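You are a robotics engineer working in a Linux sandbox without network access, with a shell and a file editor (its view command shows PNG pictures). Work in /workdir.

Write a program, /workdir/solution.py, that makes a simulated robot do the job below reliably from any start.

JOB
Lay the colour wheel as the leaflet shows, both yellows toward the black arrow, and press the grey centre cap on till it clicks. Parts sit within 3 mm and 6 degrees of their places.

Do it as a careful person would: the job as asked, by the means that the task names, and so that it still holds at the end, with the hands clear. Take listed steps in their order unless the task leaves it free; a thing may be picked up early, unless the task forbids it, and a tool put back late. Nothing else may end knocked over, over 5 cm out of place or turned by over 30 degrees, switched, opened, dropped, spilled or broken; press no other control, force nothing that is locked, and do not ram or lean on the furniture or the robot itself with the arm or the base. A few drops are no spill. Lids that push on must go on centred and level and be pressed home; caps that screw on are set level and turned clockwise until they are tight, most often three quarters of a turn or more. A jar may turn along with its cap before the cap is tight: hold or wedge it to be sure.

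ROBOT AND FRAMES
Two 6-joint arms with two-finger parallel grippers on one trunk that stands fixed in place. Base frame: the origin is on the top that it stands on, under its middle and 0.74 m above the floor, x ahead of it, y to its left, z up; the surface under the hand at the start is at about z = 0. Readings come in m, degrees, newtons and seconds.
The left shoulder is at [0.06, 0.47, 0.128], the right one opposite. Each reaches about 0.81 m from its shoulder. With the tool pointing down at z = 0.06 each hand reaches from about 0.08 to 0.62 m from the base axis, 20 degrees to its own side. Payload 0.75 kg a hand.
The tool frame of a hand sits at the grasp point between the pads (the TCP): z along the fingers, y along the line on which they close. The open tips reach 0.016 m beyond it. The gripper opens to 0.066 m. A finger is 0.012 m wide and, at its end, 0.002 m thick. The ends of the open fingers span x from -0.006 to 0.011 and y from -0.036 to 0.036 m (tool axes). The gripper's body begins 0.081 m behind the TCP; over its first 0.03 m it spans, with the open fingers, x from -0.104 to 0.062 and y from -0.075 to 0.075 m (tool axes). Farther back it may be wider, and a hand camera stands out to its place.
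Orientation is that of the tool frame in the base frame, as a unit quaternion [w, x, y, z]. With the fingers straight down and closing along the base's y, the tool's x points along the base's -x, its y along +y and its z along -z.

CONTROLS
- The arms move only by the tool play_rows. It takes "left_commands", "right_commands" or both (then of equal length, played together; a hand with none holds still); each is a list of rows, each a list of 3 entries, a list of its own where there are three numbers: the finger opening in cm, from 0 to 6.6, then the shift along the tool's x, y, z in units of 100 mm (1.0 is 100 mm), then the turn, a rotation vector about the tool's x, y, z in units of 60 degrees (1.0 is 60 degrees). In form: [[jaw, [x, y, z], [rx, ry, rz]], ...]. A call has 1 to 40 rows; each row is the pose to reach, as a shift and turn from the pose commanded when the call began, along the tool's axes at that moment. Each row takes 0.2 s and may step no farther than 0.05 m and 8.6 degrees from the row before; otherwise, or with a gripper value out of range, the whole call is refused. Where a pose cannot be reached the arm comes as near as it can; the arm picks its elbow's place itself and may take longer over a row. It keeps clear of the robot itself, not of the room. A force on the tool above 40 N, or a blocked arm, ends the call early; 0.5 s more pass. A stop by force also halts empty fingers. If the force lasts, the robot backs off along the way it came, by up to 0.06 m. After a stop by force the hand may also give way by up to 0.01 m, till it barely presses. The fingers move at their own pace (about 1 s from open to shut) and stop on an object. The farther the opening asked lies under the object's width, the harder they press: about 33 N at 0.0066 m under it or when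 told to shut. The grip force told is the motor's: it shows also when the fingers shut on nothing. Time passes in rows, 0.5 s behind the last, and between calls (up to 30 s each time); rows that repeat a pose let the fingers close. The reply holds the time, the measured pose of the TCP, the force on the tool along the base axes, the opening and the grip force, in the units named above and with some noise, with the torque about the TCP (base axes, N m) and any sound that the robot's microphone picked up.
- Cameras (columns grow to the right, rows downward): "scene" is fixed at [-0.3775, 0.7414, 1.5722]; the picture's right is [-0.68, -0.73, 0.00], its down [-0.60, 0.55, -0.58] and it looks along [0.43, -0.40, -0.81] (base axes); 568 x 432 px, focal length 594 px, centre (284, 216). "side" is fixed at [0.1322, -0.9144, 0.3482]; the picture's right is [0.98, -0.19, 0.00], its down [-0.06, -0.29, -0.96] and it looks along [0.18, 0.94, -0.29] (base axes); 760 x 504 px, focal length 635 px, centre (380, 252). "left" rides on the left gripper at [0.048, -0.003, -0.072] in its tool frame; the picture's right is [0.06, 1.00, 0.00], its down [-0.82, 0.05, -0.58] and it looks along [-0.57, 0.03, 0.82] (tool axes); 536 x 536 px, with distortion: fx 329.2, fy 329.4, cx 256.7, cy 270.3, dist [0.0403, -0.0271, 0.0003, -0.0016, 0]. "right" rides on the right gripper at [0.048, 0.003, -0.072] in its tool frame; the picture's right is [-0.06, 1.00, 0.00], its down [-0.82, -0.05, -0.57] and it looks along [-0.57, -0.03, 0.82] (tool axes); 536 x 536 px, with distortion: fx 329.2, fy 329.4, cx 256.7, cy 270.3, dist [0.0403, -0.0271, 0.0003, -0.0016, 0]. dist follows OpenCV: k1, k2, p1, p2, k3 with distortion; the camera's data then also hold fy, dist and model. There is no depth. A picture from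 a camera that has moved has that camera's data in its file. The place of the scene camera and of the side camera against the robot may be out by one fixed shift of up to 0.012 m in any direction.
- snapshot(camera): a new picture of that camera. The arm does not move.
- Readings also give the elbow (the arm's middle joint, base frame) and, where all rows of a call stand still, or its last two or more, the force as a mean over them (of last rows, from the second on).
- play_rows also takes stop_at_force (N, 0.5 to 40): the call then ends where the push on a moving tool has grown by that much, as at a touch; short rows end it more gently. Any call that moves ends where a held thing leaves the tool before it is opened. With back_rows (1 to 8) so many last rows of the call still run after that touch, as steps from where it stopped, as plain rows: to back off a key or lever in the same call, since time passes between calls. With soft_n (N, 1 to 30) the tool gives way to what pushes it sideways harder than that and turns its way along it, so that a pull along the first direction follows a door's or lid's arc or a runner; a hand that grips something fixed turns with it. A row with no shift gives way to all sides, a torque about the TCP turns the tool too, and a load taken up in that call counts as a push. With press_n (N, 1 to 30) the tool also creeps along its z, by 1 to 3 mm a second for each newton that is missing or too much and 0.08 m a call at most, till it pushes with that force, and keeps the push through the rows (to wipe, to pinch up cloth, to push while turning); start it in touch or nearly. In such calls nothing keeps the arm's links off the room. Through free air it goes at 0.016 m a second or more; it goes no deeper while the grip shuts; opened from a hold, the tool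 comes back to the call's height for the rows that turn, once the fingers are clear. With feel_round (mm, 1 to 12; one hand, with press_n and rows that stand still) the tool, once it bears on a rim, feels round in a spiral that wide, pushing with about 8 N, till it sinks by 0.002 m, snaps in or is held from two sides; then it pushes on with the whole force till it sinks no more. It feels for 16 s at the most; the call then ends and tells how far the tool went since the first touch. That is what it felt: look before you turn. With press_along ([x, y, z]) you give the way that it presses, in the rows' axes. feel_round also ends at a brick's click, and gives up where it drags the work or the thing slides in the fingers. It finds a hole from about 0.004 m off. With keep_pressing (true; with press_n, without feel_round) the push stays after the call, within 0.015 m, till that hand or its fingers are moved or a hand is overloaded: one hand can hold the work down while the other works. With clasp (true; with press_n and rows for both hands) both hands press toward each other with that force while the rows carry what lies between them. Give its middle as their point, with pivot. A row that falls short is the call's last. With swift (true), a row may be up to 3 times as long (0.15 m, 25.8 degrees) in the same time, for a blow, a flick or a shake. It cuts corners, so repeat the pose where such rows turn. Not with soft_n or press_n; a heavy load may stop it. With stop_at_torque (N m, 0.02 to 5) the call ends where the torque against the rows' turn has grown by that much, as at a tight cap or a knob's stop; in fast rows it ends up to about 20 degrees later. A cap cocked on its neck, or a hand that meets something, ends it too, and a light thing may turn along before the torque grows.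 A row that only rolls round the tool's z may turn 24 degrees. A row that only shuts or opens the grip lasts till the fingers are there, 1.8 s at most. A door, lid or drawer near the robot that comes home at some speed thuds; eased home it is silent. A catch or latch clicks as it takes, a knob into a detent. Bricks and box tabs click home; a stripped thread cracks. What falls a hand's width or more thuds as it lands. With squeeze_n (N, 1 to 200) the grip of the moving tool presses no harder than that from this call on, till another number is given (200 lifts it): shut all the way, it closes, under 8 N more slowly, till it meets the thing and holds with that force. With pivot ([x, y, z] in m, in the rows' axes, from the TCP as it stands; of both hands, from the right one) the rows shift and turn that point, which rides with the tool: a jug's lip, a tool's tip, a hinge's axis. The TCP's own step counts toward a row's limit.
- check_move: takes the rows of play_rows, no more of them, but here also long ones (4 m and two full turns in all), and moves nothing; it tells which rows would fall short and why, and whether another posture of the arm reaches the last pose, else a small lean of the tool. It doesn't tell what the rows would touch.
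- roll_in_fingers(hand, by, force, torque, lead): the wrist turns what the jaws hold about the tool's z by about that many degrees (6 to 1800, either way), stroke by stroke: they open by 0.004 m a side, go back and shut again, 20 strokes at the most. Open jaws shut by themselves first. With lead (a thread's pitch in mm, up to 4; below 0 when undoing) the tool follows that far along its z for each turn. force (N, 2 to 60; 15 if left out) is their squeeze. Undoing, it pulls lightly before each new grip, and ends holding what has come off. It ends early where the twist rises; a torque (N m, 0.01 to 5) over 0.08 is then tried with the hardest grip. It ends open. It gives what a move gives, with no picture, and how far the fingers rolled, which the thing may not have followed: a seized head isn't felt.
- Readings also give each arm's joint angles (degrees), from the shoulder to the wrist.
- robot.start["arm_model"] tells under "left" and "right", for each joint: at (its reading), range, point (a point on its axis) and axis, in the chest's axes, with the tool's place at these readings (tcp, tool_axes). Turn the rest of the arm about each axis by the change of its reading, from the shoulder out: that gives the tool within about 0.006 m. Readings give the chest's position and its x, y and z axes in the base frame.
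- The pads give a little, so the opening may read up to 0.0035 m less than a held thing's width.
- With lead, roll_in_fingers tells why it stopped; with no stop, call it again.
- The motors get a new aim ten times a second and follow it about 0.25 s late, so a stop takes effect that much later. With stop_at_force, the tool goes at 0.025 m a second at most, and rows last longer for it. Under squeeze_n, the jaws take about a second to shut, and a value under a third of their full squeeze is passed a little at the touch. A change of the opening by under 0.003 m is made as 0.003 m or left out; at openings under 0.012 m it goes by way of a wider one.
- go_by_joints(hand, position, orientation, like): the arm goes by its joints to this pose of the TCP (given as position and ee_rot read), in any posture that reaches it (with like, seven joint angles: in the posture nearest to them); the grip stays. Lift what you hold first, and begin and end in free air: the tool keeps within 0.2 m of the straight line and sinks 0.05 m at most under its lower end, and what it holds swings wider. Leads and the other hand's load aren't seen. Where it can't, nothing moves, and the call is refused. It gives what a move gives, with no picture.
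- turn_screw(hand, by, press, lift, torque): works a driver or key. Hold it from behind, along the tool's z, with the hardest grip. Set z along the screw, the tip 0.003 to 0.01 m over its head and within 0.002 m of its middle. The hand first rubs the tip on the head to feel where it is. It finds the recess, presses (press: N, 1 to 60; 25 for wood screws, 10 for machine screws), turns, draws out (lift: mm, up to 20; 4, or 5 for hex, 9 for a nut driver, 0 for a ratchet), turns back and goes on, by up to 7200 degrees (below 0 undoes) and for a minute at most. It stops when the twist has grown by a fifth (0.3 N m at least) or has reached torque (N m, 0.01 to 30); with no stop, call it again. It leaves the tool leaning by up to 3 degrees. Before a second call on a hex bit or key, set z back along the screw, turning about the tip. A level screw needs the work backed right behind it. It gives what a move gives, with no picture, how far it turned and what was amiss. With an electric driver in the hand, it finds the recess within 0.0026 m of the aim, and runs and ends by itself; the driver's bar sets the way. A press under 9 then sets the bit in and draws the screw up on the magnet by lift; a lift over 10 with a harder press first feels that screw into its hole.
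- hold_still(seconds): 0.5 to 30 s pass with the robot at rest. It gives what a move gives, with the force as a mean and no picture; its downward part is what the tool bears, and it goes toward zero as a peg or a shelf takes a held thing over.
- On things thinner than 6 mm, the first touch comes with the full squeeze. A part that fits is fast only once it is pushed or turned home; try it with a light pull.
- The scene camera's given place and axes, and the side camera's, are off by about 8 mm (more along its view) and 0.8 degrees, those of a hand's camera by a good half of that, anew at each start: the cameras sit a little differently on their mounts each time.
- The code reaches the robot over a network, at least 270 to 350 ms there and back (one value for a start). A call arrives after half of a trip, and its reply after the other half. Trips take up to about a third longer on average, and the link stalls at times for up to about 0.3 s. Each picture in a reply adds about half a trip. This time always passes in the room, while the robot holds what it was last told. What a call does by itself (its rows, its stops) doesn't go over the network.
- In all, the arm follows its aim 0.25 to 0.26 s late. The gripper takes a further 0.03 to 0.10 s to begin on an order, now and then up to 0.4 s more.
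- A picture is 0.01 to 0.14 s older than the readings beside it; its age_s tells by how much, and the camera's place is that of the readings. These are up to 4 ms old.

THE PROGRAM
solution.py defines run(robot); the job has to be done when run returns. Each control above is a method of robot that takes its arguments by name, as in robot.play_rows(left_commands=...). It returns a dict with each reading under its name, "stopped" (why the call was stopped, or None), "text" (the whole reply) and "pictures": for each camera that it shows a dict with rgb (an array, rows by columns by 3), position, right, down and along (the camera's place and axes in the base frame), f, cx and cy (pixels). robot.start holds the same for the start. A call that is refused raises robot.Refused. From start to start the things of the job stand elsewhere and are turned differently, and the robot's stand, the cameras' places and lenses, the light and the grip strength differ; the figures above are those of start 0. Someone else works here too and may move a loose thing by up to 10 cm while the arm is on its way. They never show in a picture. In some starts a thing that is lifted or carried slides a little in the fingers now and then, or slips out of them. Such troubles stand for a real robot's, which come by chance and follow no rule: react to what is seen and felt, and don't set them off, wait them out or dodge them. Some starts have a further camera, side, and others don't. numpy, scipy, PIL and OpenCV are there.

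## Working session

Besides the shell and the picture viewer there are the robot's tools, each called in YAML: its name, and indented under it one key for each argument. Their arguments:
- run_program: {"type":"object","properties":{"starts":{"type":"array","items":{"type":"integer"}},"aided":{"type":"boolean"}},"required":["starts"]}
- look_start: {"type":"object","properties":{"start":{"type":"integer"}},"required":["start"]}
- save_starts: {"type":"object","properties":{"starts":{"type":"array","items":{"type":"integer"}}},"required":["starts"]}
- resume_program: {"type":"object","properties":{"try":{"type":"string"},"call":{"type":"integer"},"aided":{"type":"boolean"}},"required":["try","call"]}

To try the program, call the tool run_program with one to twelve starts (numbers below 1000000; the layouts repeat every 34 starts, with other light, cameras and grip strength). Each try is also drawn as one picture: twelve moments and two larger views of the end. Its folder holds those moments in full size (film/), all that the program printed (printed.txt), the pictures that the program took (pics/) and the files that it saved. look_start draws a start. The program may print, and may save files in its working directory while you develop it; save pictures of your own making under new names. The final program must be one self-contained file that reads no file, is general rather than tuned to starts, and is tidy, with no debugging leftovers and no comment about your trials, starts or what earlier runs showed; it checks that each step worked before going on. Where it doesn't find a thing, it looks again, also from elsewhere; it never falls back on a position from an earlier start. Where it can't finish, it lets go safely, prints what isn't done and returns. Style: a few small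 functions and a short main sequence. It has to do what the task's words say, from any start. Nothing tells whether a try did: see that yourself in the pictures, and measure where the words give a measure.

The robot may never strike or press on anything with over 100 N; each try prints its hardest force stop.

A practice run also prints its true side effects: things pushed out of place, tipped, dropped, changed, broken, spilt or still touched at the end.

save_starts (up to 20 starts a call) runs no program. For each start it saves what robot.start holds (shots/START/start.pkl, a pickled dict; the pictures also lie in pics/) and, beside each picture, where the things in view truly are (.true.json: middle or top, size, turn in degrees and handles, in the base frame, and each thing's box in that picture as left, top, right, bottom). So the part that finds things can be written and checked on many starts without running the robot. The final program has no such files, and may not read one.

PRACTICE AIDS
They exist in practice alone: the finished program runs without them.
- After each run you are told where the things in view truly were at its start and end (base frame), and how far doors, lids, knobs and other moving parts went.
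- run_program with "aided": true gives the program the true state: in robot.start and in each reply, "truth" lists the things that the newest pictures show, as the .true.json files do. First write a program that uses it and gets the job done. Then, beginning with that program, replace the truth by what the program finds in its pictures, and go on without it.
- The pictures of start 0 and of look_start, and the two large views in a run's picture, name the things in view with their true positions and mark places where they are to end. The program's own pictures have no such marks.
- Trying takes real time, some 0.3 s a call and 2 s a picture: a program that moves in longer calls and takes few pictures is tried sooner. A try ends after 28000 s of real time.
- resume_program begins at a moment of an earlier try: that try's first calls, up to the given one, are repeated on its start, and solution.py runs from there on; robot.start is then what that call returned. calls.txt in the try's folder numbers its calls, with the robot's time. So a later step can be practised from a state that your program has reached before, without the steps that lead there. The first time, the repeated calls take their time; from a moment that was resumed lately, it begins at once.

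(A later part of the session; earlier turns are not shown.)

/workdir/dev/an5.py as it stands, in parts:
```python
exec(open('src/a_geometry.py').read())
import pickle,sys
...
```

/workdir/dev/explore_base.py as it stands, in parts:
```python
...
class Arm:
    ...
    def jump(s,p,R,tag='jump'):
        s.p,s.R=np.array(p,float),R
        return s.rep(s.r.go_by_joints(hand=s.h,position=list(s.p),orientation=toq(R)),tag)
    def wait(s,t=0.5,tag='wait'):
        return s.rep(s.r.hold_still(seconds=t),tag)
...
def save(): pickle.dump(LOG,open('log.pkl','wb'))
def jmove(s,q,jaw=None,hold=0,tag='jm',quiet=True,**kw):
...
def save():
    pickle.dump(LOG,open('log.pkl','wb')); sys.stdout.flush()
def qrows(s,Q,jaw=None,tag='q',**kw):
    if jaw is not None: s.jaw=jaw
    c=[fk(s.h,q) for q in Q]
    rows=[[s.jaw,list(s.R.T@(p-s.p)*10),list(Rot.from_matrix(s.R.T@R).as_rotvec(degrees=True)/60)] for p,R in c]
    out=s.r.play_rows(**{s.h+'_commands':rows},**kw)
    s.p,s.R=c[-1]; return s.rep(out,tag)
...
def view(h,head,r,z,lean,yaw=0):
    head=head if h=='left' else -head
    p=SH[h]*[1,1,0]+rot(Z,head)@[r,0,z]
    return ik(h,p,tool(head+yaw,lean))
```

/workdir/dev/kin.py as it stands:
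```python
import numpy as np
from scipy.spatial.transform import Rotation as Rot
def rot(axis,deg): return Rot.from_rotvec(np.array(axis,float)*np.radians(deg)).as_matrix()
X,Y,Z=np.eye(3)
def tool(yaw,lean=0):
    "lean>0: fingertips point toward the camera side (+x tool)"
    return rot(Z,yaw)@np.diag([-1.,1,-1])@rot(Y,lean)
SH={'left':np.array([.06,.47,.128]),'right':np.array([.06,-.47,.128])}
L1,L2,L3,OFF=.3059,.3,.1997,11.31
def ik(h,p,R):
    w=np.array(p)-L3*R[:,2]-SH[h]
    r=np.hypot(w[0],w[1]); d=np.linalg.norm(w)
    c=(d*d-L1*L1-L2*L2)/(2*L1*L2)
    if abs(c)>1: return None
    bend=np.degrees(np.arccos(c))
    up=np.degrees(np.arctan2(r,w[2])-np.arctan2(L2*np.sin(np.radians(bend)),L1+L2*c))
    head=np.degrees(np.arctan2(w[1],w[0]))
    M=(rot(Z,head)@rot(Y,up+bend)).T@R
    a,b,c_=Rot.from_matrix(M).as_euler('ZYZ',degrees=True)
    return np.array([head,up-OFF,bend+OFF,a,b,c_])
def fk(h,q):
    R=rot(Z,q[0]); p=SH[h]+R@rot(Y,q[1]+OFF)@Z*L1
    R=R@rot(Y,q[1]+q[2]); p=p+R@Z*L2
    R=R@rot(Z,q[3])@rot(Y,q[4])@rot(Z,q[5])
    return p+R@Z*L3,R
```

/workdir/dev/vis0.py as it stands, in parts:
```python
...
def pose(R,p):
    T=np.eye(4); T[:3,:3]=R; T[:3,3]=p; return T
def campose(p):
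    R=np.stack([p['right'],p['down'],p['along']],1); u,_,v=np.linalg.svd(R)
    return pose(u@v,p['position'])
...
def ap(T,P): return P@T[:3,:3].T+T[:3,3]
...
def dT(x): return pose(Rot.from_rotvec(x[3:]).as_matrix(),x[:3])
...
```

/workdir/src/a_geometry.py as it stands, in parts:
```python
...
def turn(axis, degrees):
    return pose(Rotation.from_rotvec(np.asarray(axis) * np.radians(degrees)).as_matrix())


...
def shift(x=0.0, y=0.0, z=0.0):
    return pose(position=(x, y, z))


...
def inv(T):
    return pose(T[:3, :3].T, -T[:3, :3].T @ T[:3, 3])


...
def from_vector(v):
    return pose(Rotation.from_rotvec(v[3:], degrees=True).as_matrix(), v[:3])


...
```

View /workdir/v/a.jpg

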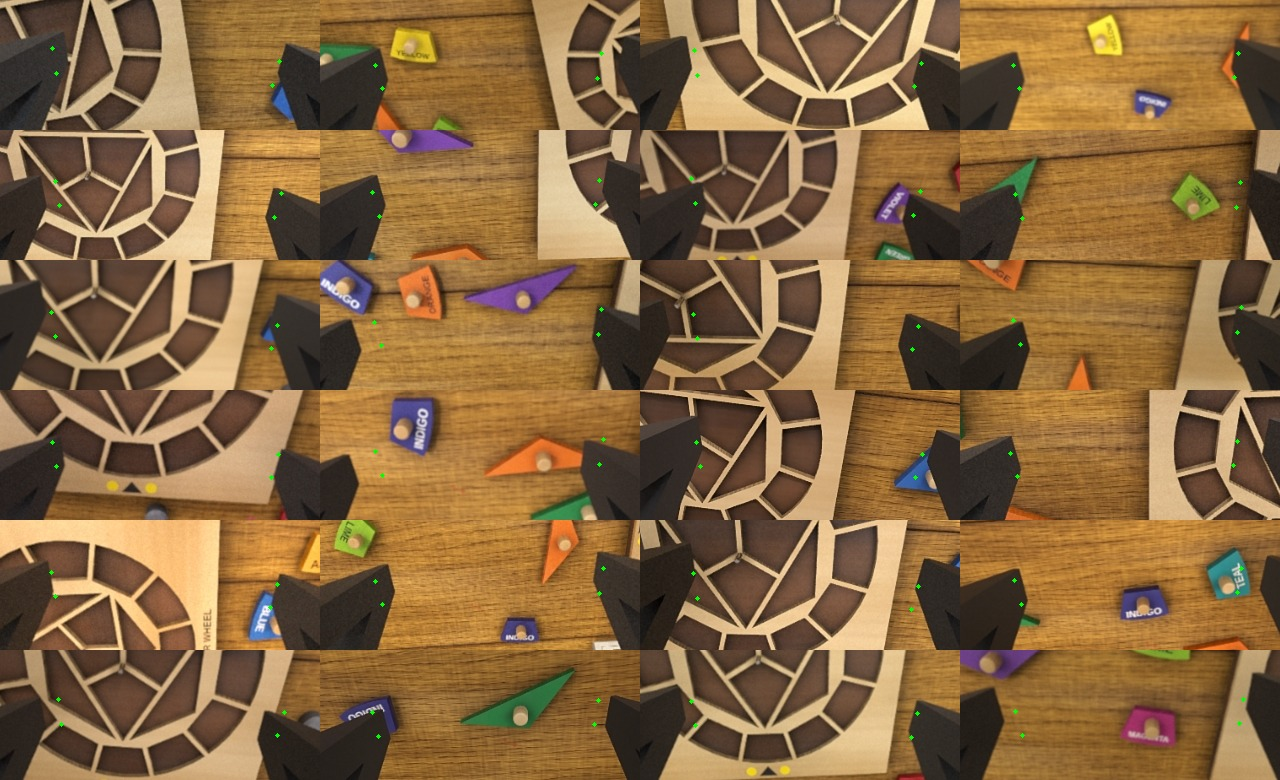

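```bash
cd /workdir; cat dev/an1.py dev/an2.py; time python dev/an2.py | tail -40
```

```text
from vis0 import *
polys=pockets(); P,N,I=samples(polys)
out=[]
for run,(bx,by,yaw) in (('005_start10',(.39,0,-90)),('005_start12',(.412,.117,-88))):
    B=pose(rot(Z,yaw),[bx,by,.018])
    for l in pickle.load(open(f'runs/{run}/log.pkl','rb')):
        if 'pics' not in l: continue
        p=l['pics'][l['hand']]; C=campose(p)
        T=coarse(p,np.linalg.inv(C)@B,polys)
        T,res,ok,tg,n=fit(p,T,P,N)
        Ct=B@np.linalg.inv(T)
        er=Rot.from_matrix(Ct[:3,:3]@C[:3,:3].T).as_rotvec(degrees=True)
        o=l['last']; h=l['hand']
        print(run[-2:],h[0],np.array(o[h+'_joint angles'])[[0,1,3,4,5,6]].round(),'dp',(Ct[:3,3]-C[:3,3])*1000,'dr',er,'n',(ok&(abs(res)<1)).sum(),ok.sum(),'%.2f'%np.median(abs(res[ok])))
        out.append(dict(run=run,l=l,T=T,B=B,res=res,ok=ok,tg=tg,n=n))
pickle.dump(out,open('dev/an1.pkl','wb'))
from vis0 import *
from scipy.optimize import least_squares
D=pickle.load(open('dev/an1.pkl','rb'))
def quat(q): return Rot.from_quat([q[1],q[2],q[3],q[0]]).as_matrix()
for run in ('005_start10','005_start12'):
  for h in ('left','right'):
    S=[d for d in D if d['run']==run and d['l']['hand']==h]
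    Ms=[np.linalg.inv(pose(quat(d['l']['last'][h+'_ee_rot']),d['l']['last'][h+'_position']))@campose(d['l']['pics'][h]) for d in S]
    M=pose(Rot.from_matrix([m[:3,:3] for m in Ms]).mean().as_matrix(),np.mean([m[:3,3] for m in Ms],0))
    print(run,h,(M[:3,3]*1000),M[:3,:3].T.round(4).tolist())
    Q=[];dirs=[]
    for d in S:
        T=campose(d['l']['pics'][h])@np.linalg.inv(M); Q.append(ik(h,T[:3,3],T[:3,:3]))
    def model(x,q,flex):
        up=np.radians(q[1]+OFF); fo=np.radians(q[1]+q[2])
        dq=x[:6].copy()
        if flex: dq[1]+=x[13]*(np.sin(up)*.55+.45*np.sin(fo)); dq[2]+=x[14]*np.sin(fo)
        p,R=fk(h,q+dq); return pose(R,p)@M@dT(np.r_[x[6:9]/1000,np.radians(x[9:12])])
    for flex in (0,1):
        def res(x,raw=False):
            r=[]
            for d,q in zip(S,Q):
                B=d['B'].copy(); B[2,3]+=x[12]/1000
                Ct=B@np.linalg.inv(d['T']); C=model(x,q,flex)
                tip=np.linalg.inv(M)[:3,3]
                r.append(np.r_[(ap(Ct,tip)-ap(C,tip))*1000,Rot.from_matrix(Ct[:3,:3]@C[:3,:3].T).as_rotvec(degrees=True)*5])
            if raw: return np.array(r)
            return np.r_[np.ravel(r),x[:6]/3*.4,x[6:9]/3*.4,x[9:12]/.4*.4,x[12]/3*.4,x[13:]/2*.4]
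        x=least_squares(res,np.zeros(15)).x; r=res(x,True)
        print('  dq',x[:6],'cam',x[6:12],'z',x[12].round(2),'flex',x[13:],'rms',r[:,:3].std(0),r[:,3:].std(0)/5)
# geometry residual by edge
polys=pockets(); P,N,I=samples(polys)
acc={}
for d in D:
    p=d['l']['pics'][d['l']['hand']]; T=d['T']
    sc=((proj(p,ap(T,P+N*1e-4))-proj(p,ap(T,P)))*d['n']).sum(1)/1e-1
    cam=np.linalg.inv(T)[:3,3]; facing=((cam-P)*N).sum(1)>0
    for k in np.where(d['ok']&(abs(d['res'])<1.5))[0]:
        j,i=I[k]; acc.setdefault((min(j//3,2),i,facing[k]),[]).append(d['res'][k]/sc[k])
for k in sorted(acc): print([int(a) for a in k],len(acc[k]),'%.2f %.2f'%(np.median(acc[k]),np.std(acc[k])))
005_start10 left [ 47.23  -3.29 -71.72] [[0.0601, 0.9982, 0.0001], [-0.8163, 0.0492, -0.5756], [-0.5745, 0.0345, 0.8177]]
  dq [ 0.33 -0.71  0.56 -1.26 -0.64 -1.33] cam [ 4.36 -1.25 -4.68 -0.06  0.03 -0.09] z 6.97 flex [0. 0.] rms [0.49 0.5  0.75] [0.06 0.13 0.08]
  dq [ 0.34 -1.58  1.21 -1.26 -0.64 -1.32] cam [ 4.29 -1.45 -4.35 -0.03  0.04 -0.08] z 6.87 flex [ 0.97 -0.63] rms [0.5  0.52 0.45] [0.06 0.12 0.08]
005_start10 right [ 47.3    2.9  -71.75] [[-0.0592, 0.9982, 0.0007], [-0.8169, -0.048, -0.5748], [-0.5738, -0.0346, 0.8183]]
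  dq [-0.44  2.5  -2.43 -2.31  3.79  1.85] cam [-2.86 -4.07  0.34 -0.79 -0.13 -0.  ] z -9.24 flex [0. 0.] rms [0.5  1.37 0.99] [0.19 0.16 0.08]
  dq [-0.44  4.25 -1.18 -2.3   3.8   1.85] cam [-2.87 -4.17  0.47 -0.79 -0.13 -0.  ] z -9.5 flex [-1.94 -1.31] rms [0.51 1.37 0.46] [0.2  0.15 0.08]
005_start12 left [ 47.71  -3.   -71.69] [[0.0588, 0.9983, -0.0001], [-0.8164, 0.048, -0.5755], [-0.5745, 0.0339, 0.8178]]
  dq [ 1.09  0.45 -0.15 -2.02  0.72  3.9 ] cam [-0.47  0.77 -4.48  0.14 -0.03  0.07] z 1.48 flex [0. 0.] rms [0.49 0.49 0.46] [0.09 0.15 0.05]
  dq [ 1.09  0.49 -0.23 -2.02  0.72  3.9 ] cam [-0.47  0.77 -4.49  0.14 -0.04  0.07] z 1.43 flex [-0.05  0.08] rms [0.49 0.49 0.44] [0.09 0.15 0.05]
005_start12 right [ 45.09   2.38 -68.94] [[-0.0604, 0.9982, 0.0003], [-0.8163, -0.0492, -0.5756], [-0.5745, -0.035, 0.8178]]
  dq [-0.79  0.32 -0.44  1.11  1.66  0.07] cam [ -0.95  -5.45 -13.08  -0.32  -0.41  -0.27] z 1.23 flex [0. 0.] rms [0.22 0.33 0.18] [0.05 0.07 0.03]
  dq [-0.79  0.3  -0.5   1.11  1.66  0.07] cam [ -0.95  -5.46 -13.07  -0.32  -0.41  -0.27] z 1.23 flex [0.02 0.06] rms [0.22 0.33 0.18] [0.05 0.07 0.03]
[0, 0, 0] 967 0.20 0.21
[0, 0, 1] 980 0.25 0.21
[0, 1, 0] 1191 0.14 0.12
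[0, 1, 1] 2222 0.10 0.18
[0, 2, 0] 1339 0.08 0.13
[0, 2, 1] 2240 0.07 0.18
[0, 3, 0] 1070 0.19 0.20
[0, 3, 1] 1021 0.22 0.19
[1, 0, 0] 975 0.01 0.10
[1, 0, 1] 2450 0.01 0.18
[1, 1, 0] 967 0.01 0.09
[1, 1, 1] 2359 0.02 0.22
[1, 2, 0] 4796 0.30 0.22
[1, 2, 1] 2548 0.32 0.19
[2, 0, 0] 2421 0.22 0.18
[2, 0, 1] 2377 0.23 0.19
[2, 1, 0] 229 -0.10 0.07
[2, 1, 1] 998 -0.03 0.16
[2, 2, 0] 323 -0.12 0.07
[2, 2, 1] 1196 -0.04 0.17
[2, 3, 0] 293 -0.13 0.07
[2, 3, 1] 1238 -0.05 0.17
[2, 4, 0] 246 -0.11 0.06
[2, 4, 1] 1084 -0.03 0.17
[2, 5, 0] 2859 0.18 0.19
[2, 5, 1] 2466 0.19 0.20
[2, 6, 0] 6059 -0.18 0.25
[2, 6, 1] 1943 -0.21 0.15
real	0m3.241s
user	0m3.293s
sys	0m0.141s
```

```bash
cd /workdir/dev; cat > an6.py <<'E'
from vis0 import *
from scipy.optimize import least_squares
D=pickle.load(open('/workdir/dev/an1.pkl','rb'))
def quat(q): return Rot.from_quat([q[1],q[2],q[3],q[0]]).as_matrix()
for run in ('005_start10','005_start12'):
  for h in ('left','right'):
    S=[d for d in D if d['run']==run and d['l']['hand']==h]
    Ms=[np.linalg.inv(pose(quat(d['l']['last'][h+'_ee_rot']),d['l']['last'][h+'_position']))@campose(d['l']['pics'][h]) for d in S]
    M=pose(Rot.from_matrix([m[:3,:3] for m in Ms]).mean().as_matrix(),np.mean([m[:3,3] for m in Ms],0))
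    Q=[];U=[]
    for d in S:
        T=campose(d['l']['pics'][h])@np.linalg.inv(M); Q.append(ik(h,T[:3,3],T[:3,:3])); U.append(ik(h,d['l']['p'],d['l']['R'])-Q[-1])
    Q=np.array(Q); U=np.array(U); dirs=np.sign(np.vstack([np.zeros(6),np.diff(Q,axis=0)]))
    names=dict(off=(6,3),cp=(3,4),cr=(3,.5),base=(3,6),flex=(3,2),back=(6,.2),gain=(6,.02),tilt=(2,1),u=(6,.3))
    for use in (['off','cp','cr','base'],['off','cp','cr','base','flex'],['off','cp','cr','base','flex','back'],['off','cp','cr','base','flex','gain'],['off','cp','cr','base','flex','tilt'],['off','cp','cr','base','flex','u'],list(names)):
        def unpack(x):
            o={k:np.zeros(n) for k,(n,s) in names.items()}; i=0
            for k in use: n,s=names[k]; o[k]=x[i:i+n]*s; i+=n
            return o
        def res(x,raw=False):
            r=[]; o=unpack(x)
            for d,q,dr,u in zip(S,Q,dirs,U):
                Ct=d['B']@np.linalg.inv(d['T'])
                up=np.radians(q[1]+OFF); fo=np.radians(q[1]+q[2])
                dq=o['off']+o['back']*dr+o['gain']*(q-Q.mean(0))+o['u']*u
                tz=fk(h,q)[1][:,2]; out=tz@rot(Z,q[0])[:,0]
                dq[1]+=o['flex'][0]*(np.sin(up)*.55+.35*np.sin(fo)+.1*out); dq[2]+=o['flex'][1]*(.75*np.sin(fo)+.25*out); dq[4]+=o['flex'][2]*out
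                p,R=fk(h,q+dq); Rt=Rot.from_rotvec([*o['tilt'],0],degrees=True).as_matrix()
                C=pose(Rt@R,Rt@(p-SH[h])+SH[h]+o['base']/1000)@M@dT(np.r_[o['cp']/1000,np.radians(o['cr'])])
                tip=np.linalg.inv(M)[:3,3]
                r.append(np.r_[(ap(Ct,tip)-ap(C,tip))*1000,Rot.from_matrix(Ct[:3,:3]@C[:3,:3].T).as_rotvec(degrees=True)*5])
            if raw: return np.array(r)
            return np.r_[np.ravel(r),x*.3]
        x=least_squares(res,np.zeros(sum(names[k][0] for k in use))).x; r=res(x,True); o=unpack(x)
        print(run[-2:],h[0],use[-1].ljust(5),'rms',r[:,:3].std(0),r[:,3:].std(0)/5,'base',o['base'],use[-1],o[use[-1]]*(100 if use[-1]=='gain' else 1))
    print({k:v for k,v in o.items()})
E
python an6.py
```

```text
10 l base  rms [0.36 0.38 0.45] [0.06 0.12 0.08] base [-0.27  3.86 -2.64] base [-0.27  3.86 -2.64]
10 l flex  rms [0.37 0.36 0.43] [0.05 0.12 0.08] base [-0.48  3.09 -3.16] flex [ 0.49  1.06 -0.14]
10 l back  rms [0.38 0.33 0.43] [0.05 0.11 0.08] base [-0.48  2.83 -3.22] back [ 0.01 -0.01 -0.03  0.   -0.    0.03]
10 l gain  rms [0.4  0.29 0.41] [0.06 0.11 0.08] base [-0.54  2.58 -3.02] gain [ 0.34 -0.76  0.11 -0.04  0.41  0.06]
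10 l tilt  rms [0.31 0.22 0.26] [0.05 0.11 0.04] base [-2.09  1.6  -3.68] tilt [-0.3   0.35]
10 l u     rms [0.38 0.3  0.41] [0.06 0.11 0.08] base [-0.75  2.74 -2.78] u [ 0.09 -0.   -0.07 -0.02  0.23  0.04]
10 l u     rms [0.24 0.15 0.21] [0.06 0.1  0.03] base [-2.44  0.88 -2.43] u [ 0.1   0.03  0.04 -0.03  0.12  0.09]
{'off': array([ 0.34, -0.4 ,  0.22, -0.82, -0.79, -1.32]), 'cp': array([ 4.16, -2.54, -2.71]), 'cr': array([-0.04,  0.08, -0.05]), 'base': array([-2.44,  0.88, -2.43]), 'flex': array([ 0.54, -0.03,  0.48]), 'back': array([-0.  , -0.02, -0.01,  0.  , -0.01, -0.02]), 'gain': array([ 0.  ,  0.  ,  0.  , -0.  ,  0.01,  0.  ]), 'tilt': array([-0.45,  0.26]), 'u': array([ 0.1 ,  0.03,  0.04, -0.03,  0.12,  0.09])}
10 r base  rms [0.45 0.34 0.41] [0.1  0.12 0.09] base [12.44 -0.17 -2.49] base [12.44 -0.17 -2.49]
10 r flex  rms [0.44 0.33 0.39] [0.11 0.12 0.09] base [12.31 -0.43 -1.9 ] flex [-0.14  0.85 -0.02]
10 r back  rms [0.47 0.33 0.36] [0.1  0.11 0.09] base [12.29 -0.33 -1.65] back [ 0.   -0.02  0.01 -0.03  0.02 -0.01]
10 r gain  rms [0.46 0.33 0.38] [0.1  0.11 0.08] base [12.74 -0.14 -1.64] gain [ 0.19  0.32 -0.16 -0.44  0.02  0.03]
10 r tilt  rms [0.43 0.28 0.26] [0.09 0.12 0.06] base [10.99  0.63 -2.29] tilt [-0.19  0.61]
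10 r u     rms [0.45 0.33 0.36] [0.1  0.12 0.09] base [12.26 -0.33 -1.79] u [ 0.05 -0.02 -0.   -0.08  0.01 -0.05]
10 r u     rms [0.41 0.26 0.25] [0.09 0.11 0.06] base [11.38  0.56 -2.69] u [ 0.1  -0.01 -0.03  0.08 -0.03 -0.07]
{'off': array([ 0.61,  0.48, -1.26, -2.63,  4.03,  2.83]), 'cp': array([-2.43, -3.07, -1.48]), 'cr': array([-0.81, -0.14,  0.04]), 'base': array([11.38,  0.56, -2.69]), 'flex': array([-0.79,  1.03, -0.11]), 'back': array([-0.01, -0.  ,  0.01, -0.02,  0.01,  0.  ]), 'gain': array([-0.,  0., -0.,  0.,  0.,  0.]), 'tilt': array([-0.21,  0.61]), 'u': array([ 0.1 , -0.01, -0.03,  0.08, -0.03, -0.07])}
12 l base  rms [0.41 0.29 0.32] [0.09 0.14 0.05] base [ 3.42  0.67 -4.51] base [ 3.42  0.67 -4.51]
12 l flex  rms [0.41 0.29 0.33] [0.08 0.13 0.05] base [ 3.83 -0.13 -6.03] flex [ 0.42  0.01 -0.42]
12 l back  rms [0.4  0.28 0.31] [0.09 0.13 0.05] base [ 3.85 -0.29 -6.29] back [0.02 0.01 0.01 0.02 0.02 0.02]
12 l gain  rms [0.38 0.28 0.3 ] [0.08 0.12 0.06] base [ 3.79 -0.55 -5.74] gain [0.37 0.66 0.29 0.22 0.62 0.06]
12 l tilt  rms [0.4  0.28 0.32] [0.09 0.12 0.05] base [ 3.87 -0.19 -5.9 ] tilt [-0.25 -0.28]
12 l u     rms [0.42 0.29 0.33] [0.08 0.13 0.05] base [ 3.77 -0.04 -6.3 ] u [ 0.07  0.01  0.02  0.11 -0.    0.09]
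12 l u     rms [0.36 0.24 0.26] [0.07 0.11 0.05] base [ 4.31 -1.15 -3.42] u [ 0.08  0.06  0.02  0.08 -0.08  0.08]
{'off': array([ 0.83,  0.28,  0.69, -2.1 ,  0.71,  3.63]), 'cp': array([-0.69,  0.41, -3.89]), 'cr': array([ 0.21, -0.03,  0.11]), 'base': array([ 4.31, -1.15, -3.42]), 'flex': array([0.62, 0.03, 0.73]), 'back': array([ 0.  , -0.04,  0.  , -0.02,  0.  , -0.02]), 'gain': array([ 0.  ,  0.  ,  0.  , -0.01,  0.01,  0.  ]), 'tilt': array([-0.74, -0.76]), 'u': array([ 0.08,  0.06,  0.02,  0.08, -0.08,  0.08])}
12 r base  rms [0.15 0.16 0.19] [0.02 0.03 0.03] base [ 6.48 -2.61 -4.32] base [ 6.48 -2.61 -4.32]
12 r flex  rms [0.14 0.16 0.17] [0.02 0.03 0.03] base [ 6.6  -2.37 -4.92] flex [ 0.23  0.47 -0.28]
12 r back  rms [0.15 0.15 0.16] [0.02 0.03 0.03] base [ 6.56 -2.34 -5.05] back [ 0.   -0.    0.    0.01 -0.    0.  ]
12 r gain  rms [0.16 0.12 0.14] [0.03 0.02 0.03] base [ 6.4  -2.65 -4.25] gain [0.4  0.02 0.37 0.24 0.5  0.03]
12 r tilt  rms [0.14 0.14 0.17] [0.02 0.03 0.03] base [ 6.42 -2.26 -5.06] tilt [ 0.22 -0.09]
12 r u     rms [0.15 0.15 0.17] [0.02 0.03 0.03] base [ 6.65 -2.4  -4.93] u [-0.02 -0.    0.01  0.01 -0.01 -0.01]
12 r u     rms [0.14 0.12 0.14] [0.03 0.02 0.02] base [ 6.31 -2.62 -3.96] u [ 0.06  0.01  0.02 -0.04  0.   -0.07]
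{'off': array([-0.13, -0.49, -0.1 ,  1.04,  1.67,  0.72]), 'cp': array([ -0.45,  -4.9 , -13.63]), 'cr': array([-0.29, -0.47, -0.3 ]), 'base': array([ 6.31, -2.62, -3.96]), 'flex': array([ 0.68, -0.11,  0.28]), 'back': array([-0.01, -0.01, -0.  ,  0.  , -0.01,  0.01]), 'gain': array([ 0.01, -0.  ,  0.  ,  0.  ,  0.01,  0.  ]), 'tilt': array([ 0.08, -0.  ]), 'u': array([ 0.06,  0.01,  0.02, -0.04,  0.  , -0.07])}
```

```bash
cd /workdir; cat dev/kin.py dev/explore_base.py - > solution.py <<'E'
def run(robot):
    a=Arm(robot,'left'); b=Arm(robot,'right')
    a.jump(a.p,tool(0)); b.jump(b.p,tool(0))
    b.jmove(view('right',30,.28,.3,15))
    B=np.array([1.0,-2.5,-2.0,1.2,-1.2,1.2]); A=1.6*np.array([.4,1.3,-.9,.45,-.5,.45])
    rng=np.random.default_rng(0)
    for r,lean,yaw in((.25,0,0),(.45,0,60),(.56,0,0),(.65,22,170)):
        q=view('left',-10,r,.12,lean,yaw); a.jmove(q)
        for name,prof in (('fast',[B,B,B/2,B/4,0*B,0*B]),('slow',[B,B,B*.6,B*.4,B*.3,B*.2,B*.12,B*.06,B*.02,0*B]),('dith',[A*(-1)**k*(1-k/12) for k in range(13)])):
            bias=np.zeros(6); E=[]
            for it in range(7):
                qq=q+rng.normal(0,.1,6)
                a.qrows([qq+bias+d for d in prof])
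                qm=ik('left',a.mp,a.mR); e=qq-qm; bias+=e*(1 if it<2 else .6)
                E.append((a.mp-fk('left',qq)[0])@rot(Z,-10)*1000)
            p0=a.mp; a.wait(1.5)
            print('RES',r,name,' '.join('(%.1f %.1f %.1f)'%tuple(e) for e in E[1:]),'creep',(a.mp-p0)*1000,'bias',bias)
    save()
E
```

```text
(no output)
```

run_program:
  starts: [10,3]
  aided: true

```text
start 10: the program crashed; ended at 216 s after 82 calls; force stops 0; side effects: none; picture: runs/010_start10/film.png
truly, at the start (base frame, m): colour wheel board middle [0.39, 0.0, 0.019], turned -90.0 degrees; yellow kite middle [0.419, 0.267, 0.014], turned -109.0 degrees; red kite middle [0.29, 0.317, 0.014], turned -98.0 degrees; blue kite middle [0.094, 0.305, 0.014], turned 76.0 degrees; orange triangle middle [0.387, -0.19, 0.014], turned 12.0 degrees; violet triangle middle [0.346, -0.467, 0.014], turned 1.0 degrees; green triangle middle [0.506, -0.299, 0.014], turned -67.0 degrees; yellow segment middle [0.194, -0.138, 0.014], turned 30.0 degrees; amber segment middle [0.55, 0.305, 0.014], turned -157.0 degrees; orange segment middle [0.371, -0.374, 0.014], turned 23.0 degrees; scarlet segment middle [0.15, 0.08, 0.014], turned 39.0 degrees; red segment middle [0.442, 0.389, 0.014], turned -100.0 degrees; magenta segment middle [0.281, -0.293, 0.014], turned 85.0 degrees; violet segment middle [0.182, 0.26, 0.014], turned -38.0 degrees; indigo segment middle [0.506, -0.444, 0.014], turned 106.0 degrees; blue segment middle [0.557, 0.218, 0.014], turned -98.0 degrees
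truly, at the end (base frame, m): colour wheel board middle [0.39, 0.0, 0.019], turned -90.0 degrees; yellow kite middle [0.419, 0.267, 0.014], turned -109.0 degrees; red kite middle [0.29, 0.317, 0.014], turned -98.0 degrees; blue kite middle [0.094, 0.305, 0.014], turned 76.0 degrees; orange triangle middle [0.387, -0.19, 0.014], turned 12.0 degrees; violet triangle middle [0.346, -0.467, 0.014], turned 1.0 degrees; green triangle middle [0.506, -0.299, 0.014], turned -67.0 degrees; yellow segment middle [0.194, -0.138, 0.014], turned 30.0 degrees; amber segment middle [0.55, 0.305, 0.014], turned -157.0 degrees; orange segment middle [0.371, -0.374, 0.014], turned 23.0 degrees; scarlet segment middle [0.15, 0.08, 0.014], turned 39.0 degrees; red segment middle [0.442, 0.389, 0.014], turned -100.0 degrees; magenta segment middle [0.281, -0.293, 0.014], turned 85.0 degrees; violet segment middle [0.182, 0.26, 0.014], turned -38.0 degrees; indigo segment middle [0.506, -0.444, 0.014], turned 106.0 degrees; blue segment middle [0.557, 0.218, 0.014], turned -98.0 degrees
Traceback (most recent call last):
  File "solution.py", line 111, in run
    a.qrows([qq+bias+d for d in prof])
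    ~~~~~~~^^^^^^^^^^^^^^^^^^^^^^^^^^^
  File "solution.py", line 92, in qrows
    out=s.r.play_rows(**{s.h+'_commands':rows},**kw)
Refused: row 1 steps farther than a row can; nothing moved

start 3: the program crashed; ended at 221 s after 82 calls; force stops 0; side effects: none; picture: runs/010_start3/film.png
truly, at the start (base frame, m): colour wheel board middle [0.414, 0.093, 0.019], turned -88.0 degrees; yellow kite middle [0.322, 0.406, 0.014], turned -102.0 degrees; red kite middle [0.421, 0.38, 0.014], turned 2.0 degrees; blue kite middle [0.178, 0.319, 0.014], turned 8.0 degrees; orange triangle middle [0.398, -0.422, 0.014], turned 170.0 degrees; violet triangle middle [0.592, -0.29, 0.014], turned 118.0 degrees; green triangle middle [0.416, -0.306, 0.014], turned -62.0 degrees; yellow segment middle [0.123, 0.097, 0.014], turned 168.0 degrees; amber segment middle [0.515, 0.433, 0.014], turned -62.0 degrees; orange segment middle [0.065, -0.146, 0.014], turned -155.0 degrees; scarlet segment middle [0.213, 0.543, 0.014], turned -162.0 degrees; red segment middle [0.19, 0.218, 0.014], turned 125.0 degrees; magenta segment middle [0.31, -0.194, 0.014], turned 90.0 degrees; violet segment middle [0.47, 0.29, 0.014], turned 158.0 degrees; indigo segment middle [0.194, -0.275, 0.014], turned -157.0 degrees; blue segment middle [0.312, 0.516, 0.014], turned -113.0 degrees
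truly, at the end (base frame, m): colour wheel board middle [0.414, 0.093, 0.019], turned -88.0 degrees; yellow kite middle [0.322, 0.406, 0.014], turned -102.0 degrees; red kite middle [0.421, 0.38, 0.014], turned 2.0 degrees; blue kite middle [0.178, 0.319, 0.014], turned 8.0 degrees; orange triangle middle [0.398, -0.422, 0.014], turned 170.0 degrees; violet triangle middle [0.592, -0.29, 0.014], turned 118.0 degrees; green triangle middle [0.416, -0.306, 0.014], turned -62.0 degrees; yellow segment middle [0.123, 0.097, 0.014], turned 168.0 degrees; amber segment middle [0.515, 0.433, 0.014], turned -62.0 degrees; orange segment middle [0.065, -0.146, 0.014], turned -155.0 degrees; scarlet segment middle [0.213, 0.543, 0.014], turned -162.0 degrees; red segment middle [0.19, 0.218, 0.014], turned 125.0 degrees; magenta segment middle [0.31, -0.194, 0.014], turned 90.0 degrees; violet segment middle [0.47, 0.29, 0.014], turned 158.0 degrees; indigo segment middle [0.194, -0.275, 0.014], turned -157.0 degrees; blue segment middle [0.312, 0.516, 0.014], turned -113.0 degrees
Traceback (most recent call last):
  File "solution.py", line 111, in run
    a.qrows([qq+bias+d for d in prof])
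    ~~~~~~~^^^^^^^^^^^^^^^^^^^^^^^^^^^
  File "solution.py", line 92, in qrows
    out=s.r.play_rows(**{s.h+'_commands':rows},**kw)
Refused: row 1 steps farther than a row can; nothing moved
```

```bash
cd /workdir; for d in $(ls -d runs/* | tail -2); do echo $d; grep -E "RES|!!|SHORT" $d/out.txt; done
```

```text
runs/010_start10
RES 0.25 fast (1.7 0.3 1.0) (-1.0 -0.8 -1.0) (0.0 0.6 0.9) (-0.7 -0.4 -0.2) (-0.5 0.1 0.0) (0.2 1.0 -1.1) creep [-0.4  0.  -0.4] bias [-0.29 -0.01 -0.11  0.03  0.26 -0.4 ]
RES 0.25 slow (-0.7 -0.0 -0.6) (1.1 -1.5 0.1) (0.7 0.8 0.2) (-0.0 0.6 0.3) (-0.5 -0.2 -0.6) (-1.0 0.1 -0.0) creep [-0.4  0.  -0.6] bias [-0.21  0.09 -0.15 -0.01  0.15 -0.22]
RES 0.25 dith (0.6 -1.4 -0.6) (0.2 0.3 0.4) (-1.0 0.9 -0.6) (0.1 -1.0 1.5) (0.0 0.8 -0.1) (0.4 -0.3 0.3) creep [-0.1  0.   0. ] bias [ 0.05 -0.56 -0.4  -0.08 -0.07  0.05]
RES 0.45 fast (0.5 0.8 0.6) (-0.1 -0.2 -0.5) (0.5 -0.9 0.6) (0.2 -0.1 0.2) (0.1 -1.0 -0.2) (-1.0 -0.3 -1.6) creep [-0.5  0.  -0.6] bias [-0.1  -0.23 -0.28 -0.12  0.33 -0.03]
RES 0.45 slow (-0.9 0.8 -1.2) (1.1 -0.2 1.8) (0.3 0.3 -0.7) (-0.5 -0.0 0.3) (0.0 -0.3 0.8) (-0.2 0.7 0.3) creep [-0.3 -0.8 -1.1] bias [-0.21 -0.08 -0.41 -0.03  0.39 -0.26]
RES 0.45 dith (-0.4 -0.6 -0.2) (1.1 0.3 -0.4) (-0.1 1.5 1.7) (0.7 -0.1 -0.7) (-0.4 0.3 -0.9) (-0.4 -0.0 0.1) creep [ 0.  -0.1  0.1] bias [-0.02 -1.07 -0.55 -0.03  0.01 -0.13]
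RES 0.56 fast (-1.9 0.7 -3.8) (2.7 -0.2 4.3) (0.7 -1.6 -0.2) (0.6 0.3 2.7) (-0.6 0.1 -0.4) (-0.9 0.1 -2.1) creep [-0.2 -0.5 -0.7] bias [-0.01 -0.41 -0.35 -0.2   0.16  0.06]
RES 0.56 slow (0.5 0.7 1.6) (0.6 -0.4 2.0) (-0.7 0.8 0.7) (-0.7 -1.1 -2.6) (-0.3 1.1 -6.8) (0.4 -0.1 5.2) creep [-0.1 -0.2 -0.5] bias [-0.07 -0.23 -1.04 -0.21  0.56 -0.08]
RES 0.56 dith (0.5 -1.0 -1.9) (-0.4 1.2 0.5) (0.2 0.3 0.4) (-0.2 -0.3 4.4) (0.6 0.2 0.3) (0.0 -0.4 1.7) creep [0.  0.  0.1] bias [ 0.09 -1.29 -0.16 -0.03 -0.19 -0.  ]
runs/010_start3
RES 0.25 fast (0.2 -0.2 -0.9) (-0.3 0.4 0.3) (0.4 -0.7 0.2) (0.0 0.6 -0.0) (0.8 -0.1 0.0) (-0.1 -0.3 0.4) creep [-0.5  0.  -0.4] bias [-0.07 -0.04 -0.02 -0.17  0.14  0.  ]
RES 0.25 slow (-0.6 0.1 0.1) (-0.1 -0.5 -0.3) (0.0 -0.2 -0.6) (0.1 0.6 0.3) (-0.0 0.4 -0.7) (-0.2 -0.8 -0.4) creep [-0.4  0.1 -0.2] bias [-0.11  0.02 -0.27 -0.01  0.3  -0.03]
RES 0.25 dith (0.0 0.5 -0.0) (0.3 -0.3 -0.0) (0.3 -0.4 0.2) (-0.3 -0.6 0.1) (0.2 0.5 0.4) (0.4 -1.0 -0.5) creep [0.  0.1 0.2] bias [ 0.1  -0.47 -0.5  -0.03  0.19  0.04]
RES 0.45 fast (-0.2 -0.2 -0.8) (0.8 0.6 1.2) (-1.2 -0.8 -1.9) (1.1 0.4 1.2) (0.4 -0.1 0.3) (0.4 -0.0 0.6) creep [-0.4  0.1 -0.7] bias [-0.15 -0.21 -0.2  -0.08  0.37 -0.21]
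RES 0.45 slow (0.6 -0.1 0.1) (0.5 -0.6 -0.3) (-0.8 0.7 -0.5) (-0.2 -0.1 0.0) (0.1 -0.3 -0.4) (-0.4 -0.3 0.0) creep [-0.3 -0.1 -0.5] bias [-0.07 -0.15 -0.39 -0.16  0.33  0.02]
RES 0.45 dith (-0.5 -0.6 -0.7) (0.6 0.2 0.7) (-0.6 0.6 -0.7) (0.6 0.6 0.2) (-0.8 -0.5 -0.6) (0.3 0.1 0.8) creep [ 0.  -0.1  0. ] bias [-0.06 -1.04 -0.48  0.06  0.05 -0.09]
RES 0.56 fast (-0.8 -0.6 -1.4) (1.3 -0.4 1.4) (1.1 -0.5 1.0) (-0.1 0.1 -0.7) (-1.5 0.3 -2.8) (-0.9 -0.3 -1.7) creep [ 0.1 -0.1 -0.1] bias [-0.07 -0.3  -0.98 -0.08  0.4  -0.17]
RES 0.56 slow (-0.6 -0.7 -0.4) (0.7 0.9 -1.0) (0.5 -0.2 2.2) (0.4 -0.3 1.1) (-0.3 0.2 -1.0) (0.1 -0.6 0.5) creep [-0.1  0.1 -0.7] bias [-0.1  -0.29 -0.76  0.02  0.36 -0.1 ]
RES 0.56 dith (0.2 -0.1 -0.9) (-0.3 0.2 -0.8) (0.2 0.2 -0.1) (0.3 0.3 4.0) (-0.2 -0.6 -1.5) (-0.1 0.0 0.1) creep [0.2 0.  0.5] bias [-0.02 -1.44 -0.33  0.12 -0.19  0.04]
```

```bash
cd /workdir; python - <<'E'
s=open('src/a_geometry.py').read()
s=s.replace('''    return pose(Rotation.from_rotvec(np.asarray(axis) * np.radians(degrees)).as_matrix())''','''    return pose(cv2.Rodrigues(np.asarray(axis) * np.radians(degrees))[0])''')
s=s.replace('''    return pose(Rotation.from_rotvec(v[3:], degrees=True).as_matrix(), v[:3])''','''    return shift(*v[:3]) @ turn(v[3:], 1.0)''')
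open('src/a_geometry.py','w').write(s)
E
cat > dev/an7.py <<'E'
exec(open('src/a_geometry.py').read())
import pickle,sys
sys.path.insert(0,'dev')
import vis0
from scipy.ndimage import map_coordinates
np.set_printoptions(precision=2,suppress=True,linewidth=200)
NOM={'left':None,'right':None}
def nominal(l):
    h=l['hand']; w,x,y,z=l['last'][h+'_ee_rot']
    return inv(pose(Rotation.from_quat([x,y,z,w]).as_matrix(),l['last'][h+'_position']))@vis0.campose(l['pics'][h])
S=[]
known={('005_start10','left'):[4.16,-2.54,-2.71,-.04,.08,-.05],('005_start10','right'):[-2.43,-3.07,-1.48,-.81,-.14,.04],('005_start12','left'):[-.69,.41,-3.89,.21,-.03,.11],('005_start12','right'):[-.45,-4.9,-13.63,-.29,-.47,-.3]}
for run in ['005_start10','005_start12']+['006_start%d'%s for s in(32,19,24,8,17)]:
    L=[l for l in pickle.load(open(f'runs/{run}/log.pkl','rb')) if 'pics' in l and 'last' in l]
    for h in('left','right'):
        K=[l for l in L if l['hand']==h and h in l['pics']]
        g=np.median([l['pics'][h]['rgb'][...,0] for l in K],0).astype(np.float32)
        S.append(dict(name=run+h,p=K[0]['pics'][h],M=nominal(K[-1]),g=[(K[0]['last'][h+'_finger_gap'],cv2.GaussianBlur(g,(0,0),.8))],known=known.get((run,h))))
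L=[l for l in pickle.load(open('runs/004_start10/log.pkl','rb')) if 'pics' in l]
for l,gap in zip(L[1:4],(0.0,.012,.03)): S[0]['g'].append((gap,cv2.GaussianBlur(l['pics']['left']['rgb'][...,0].astype(np.float32),(0,0),.8)))
print([ (l['tag'],l['out']['left_finger_gap']) for l in pickle.load(open('runs/004_start10/log.pkl','rb')) if 'left_finger_gap' in l['out']][:8])
pickle.dump(S,open('dev/an7.pkl','wb'))
ims=[np.clip(s['g'][0][1]*1.5,0,255).astype(np.uint8) for s in S[:6]]
cv2.imwrite('v/a.jpg',np.vstack([np.hstack(ims[:3]),np.hstack(ims[3:])]))
z=cv2.resize(np.clip(S[0]['g'][0][1][190:270,90:170]*3,0,255).astype(np.uint8),None,fx=6,fy=6,interpolation=cv2.INTER_CUBIC)
z2=cv2.resize(np.clip(S[0]['g'][0][1][200:280,320:400]*3,0,255).astype(np.uint8),None,fx=6,fy=6,interpolation=cv2.INTER_CUBIC)
z3=cv2.resize(np.clip(S[0]['g'][2][1][195:275,205:285]*3,0,255).astype(np.uint8),None,fx=6,fy=6,interpolation=cv2.INTER_CUBIC)
cv2.imwrite('v/b.jpg',np.hstack([z,z2,z3]))
E
python dev/an7.py
```

```text
[('', 0.066), ('', 0.066), ('', 0.0), ('', 0.012), ('', 0.03), ('', 0.066), ('', 0.066), ('', 0.066)]
```

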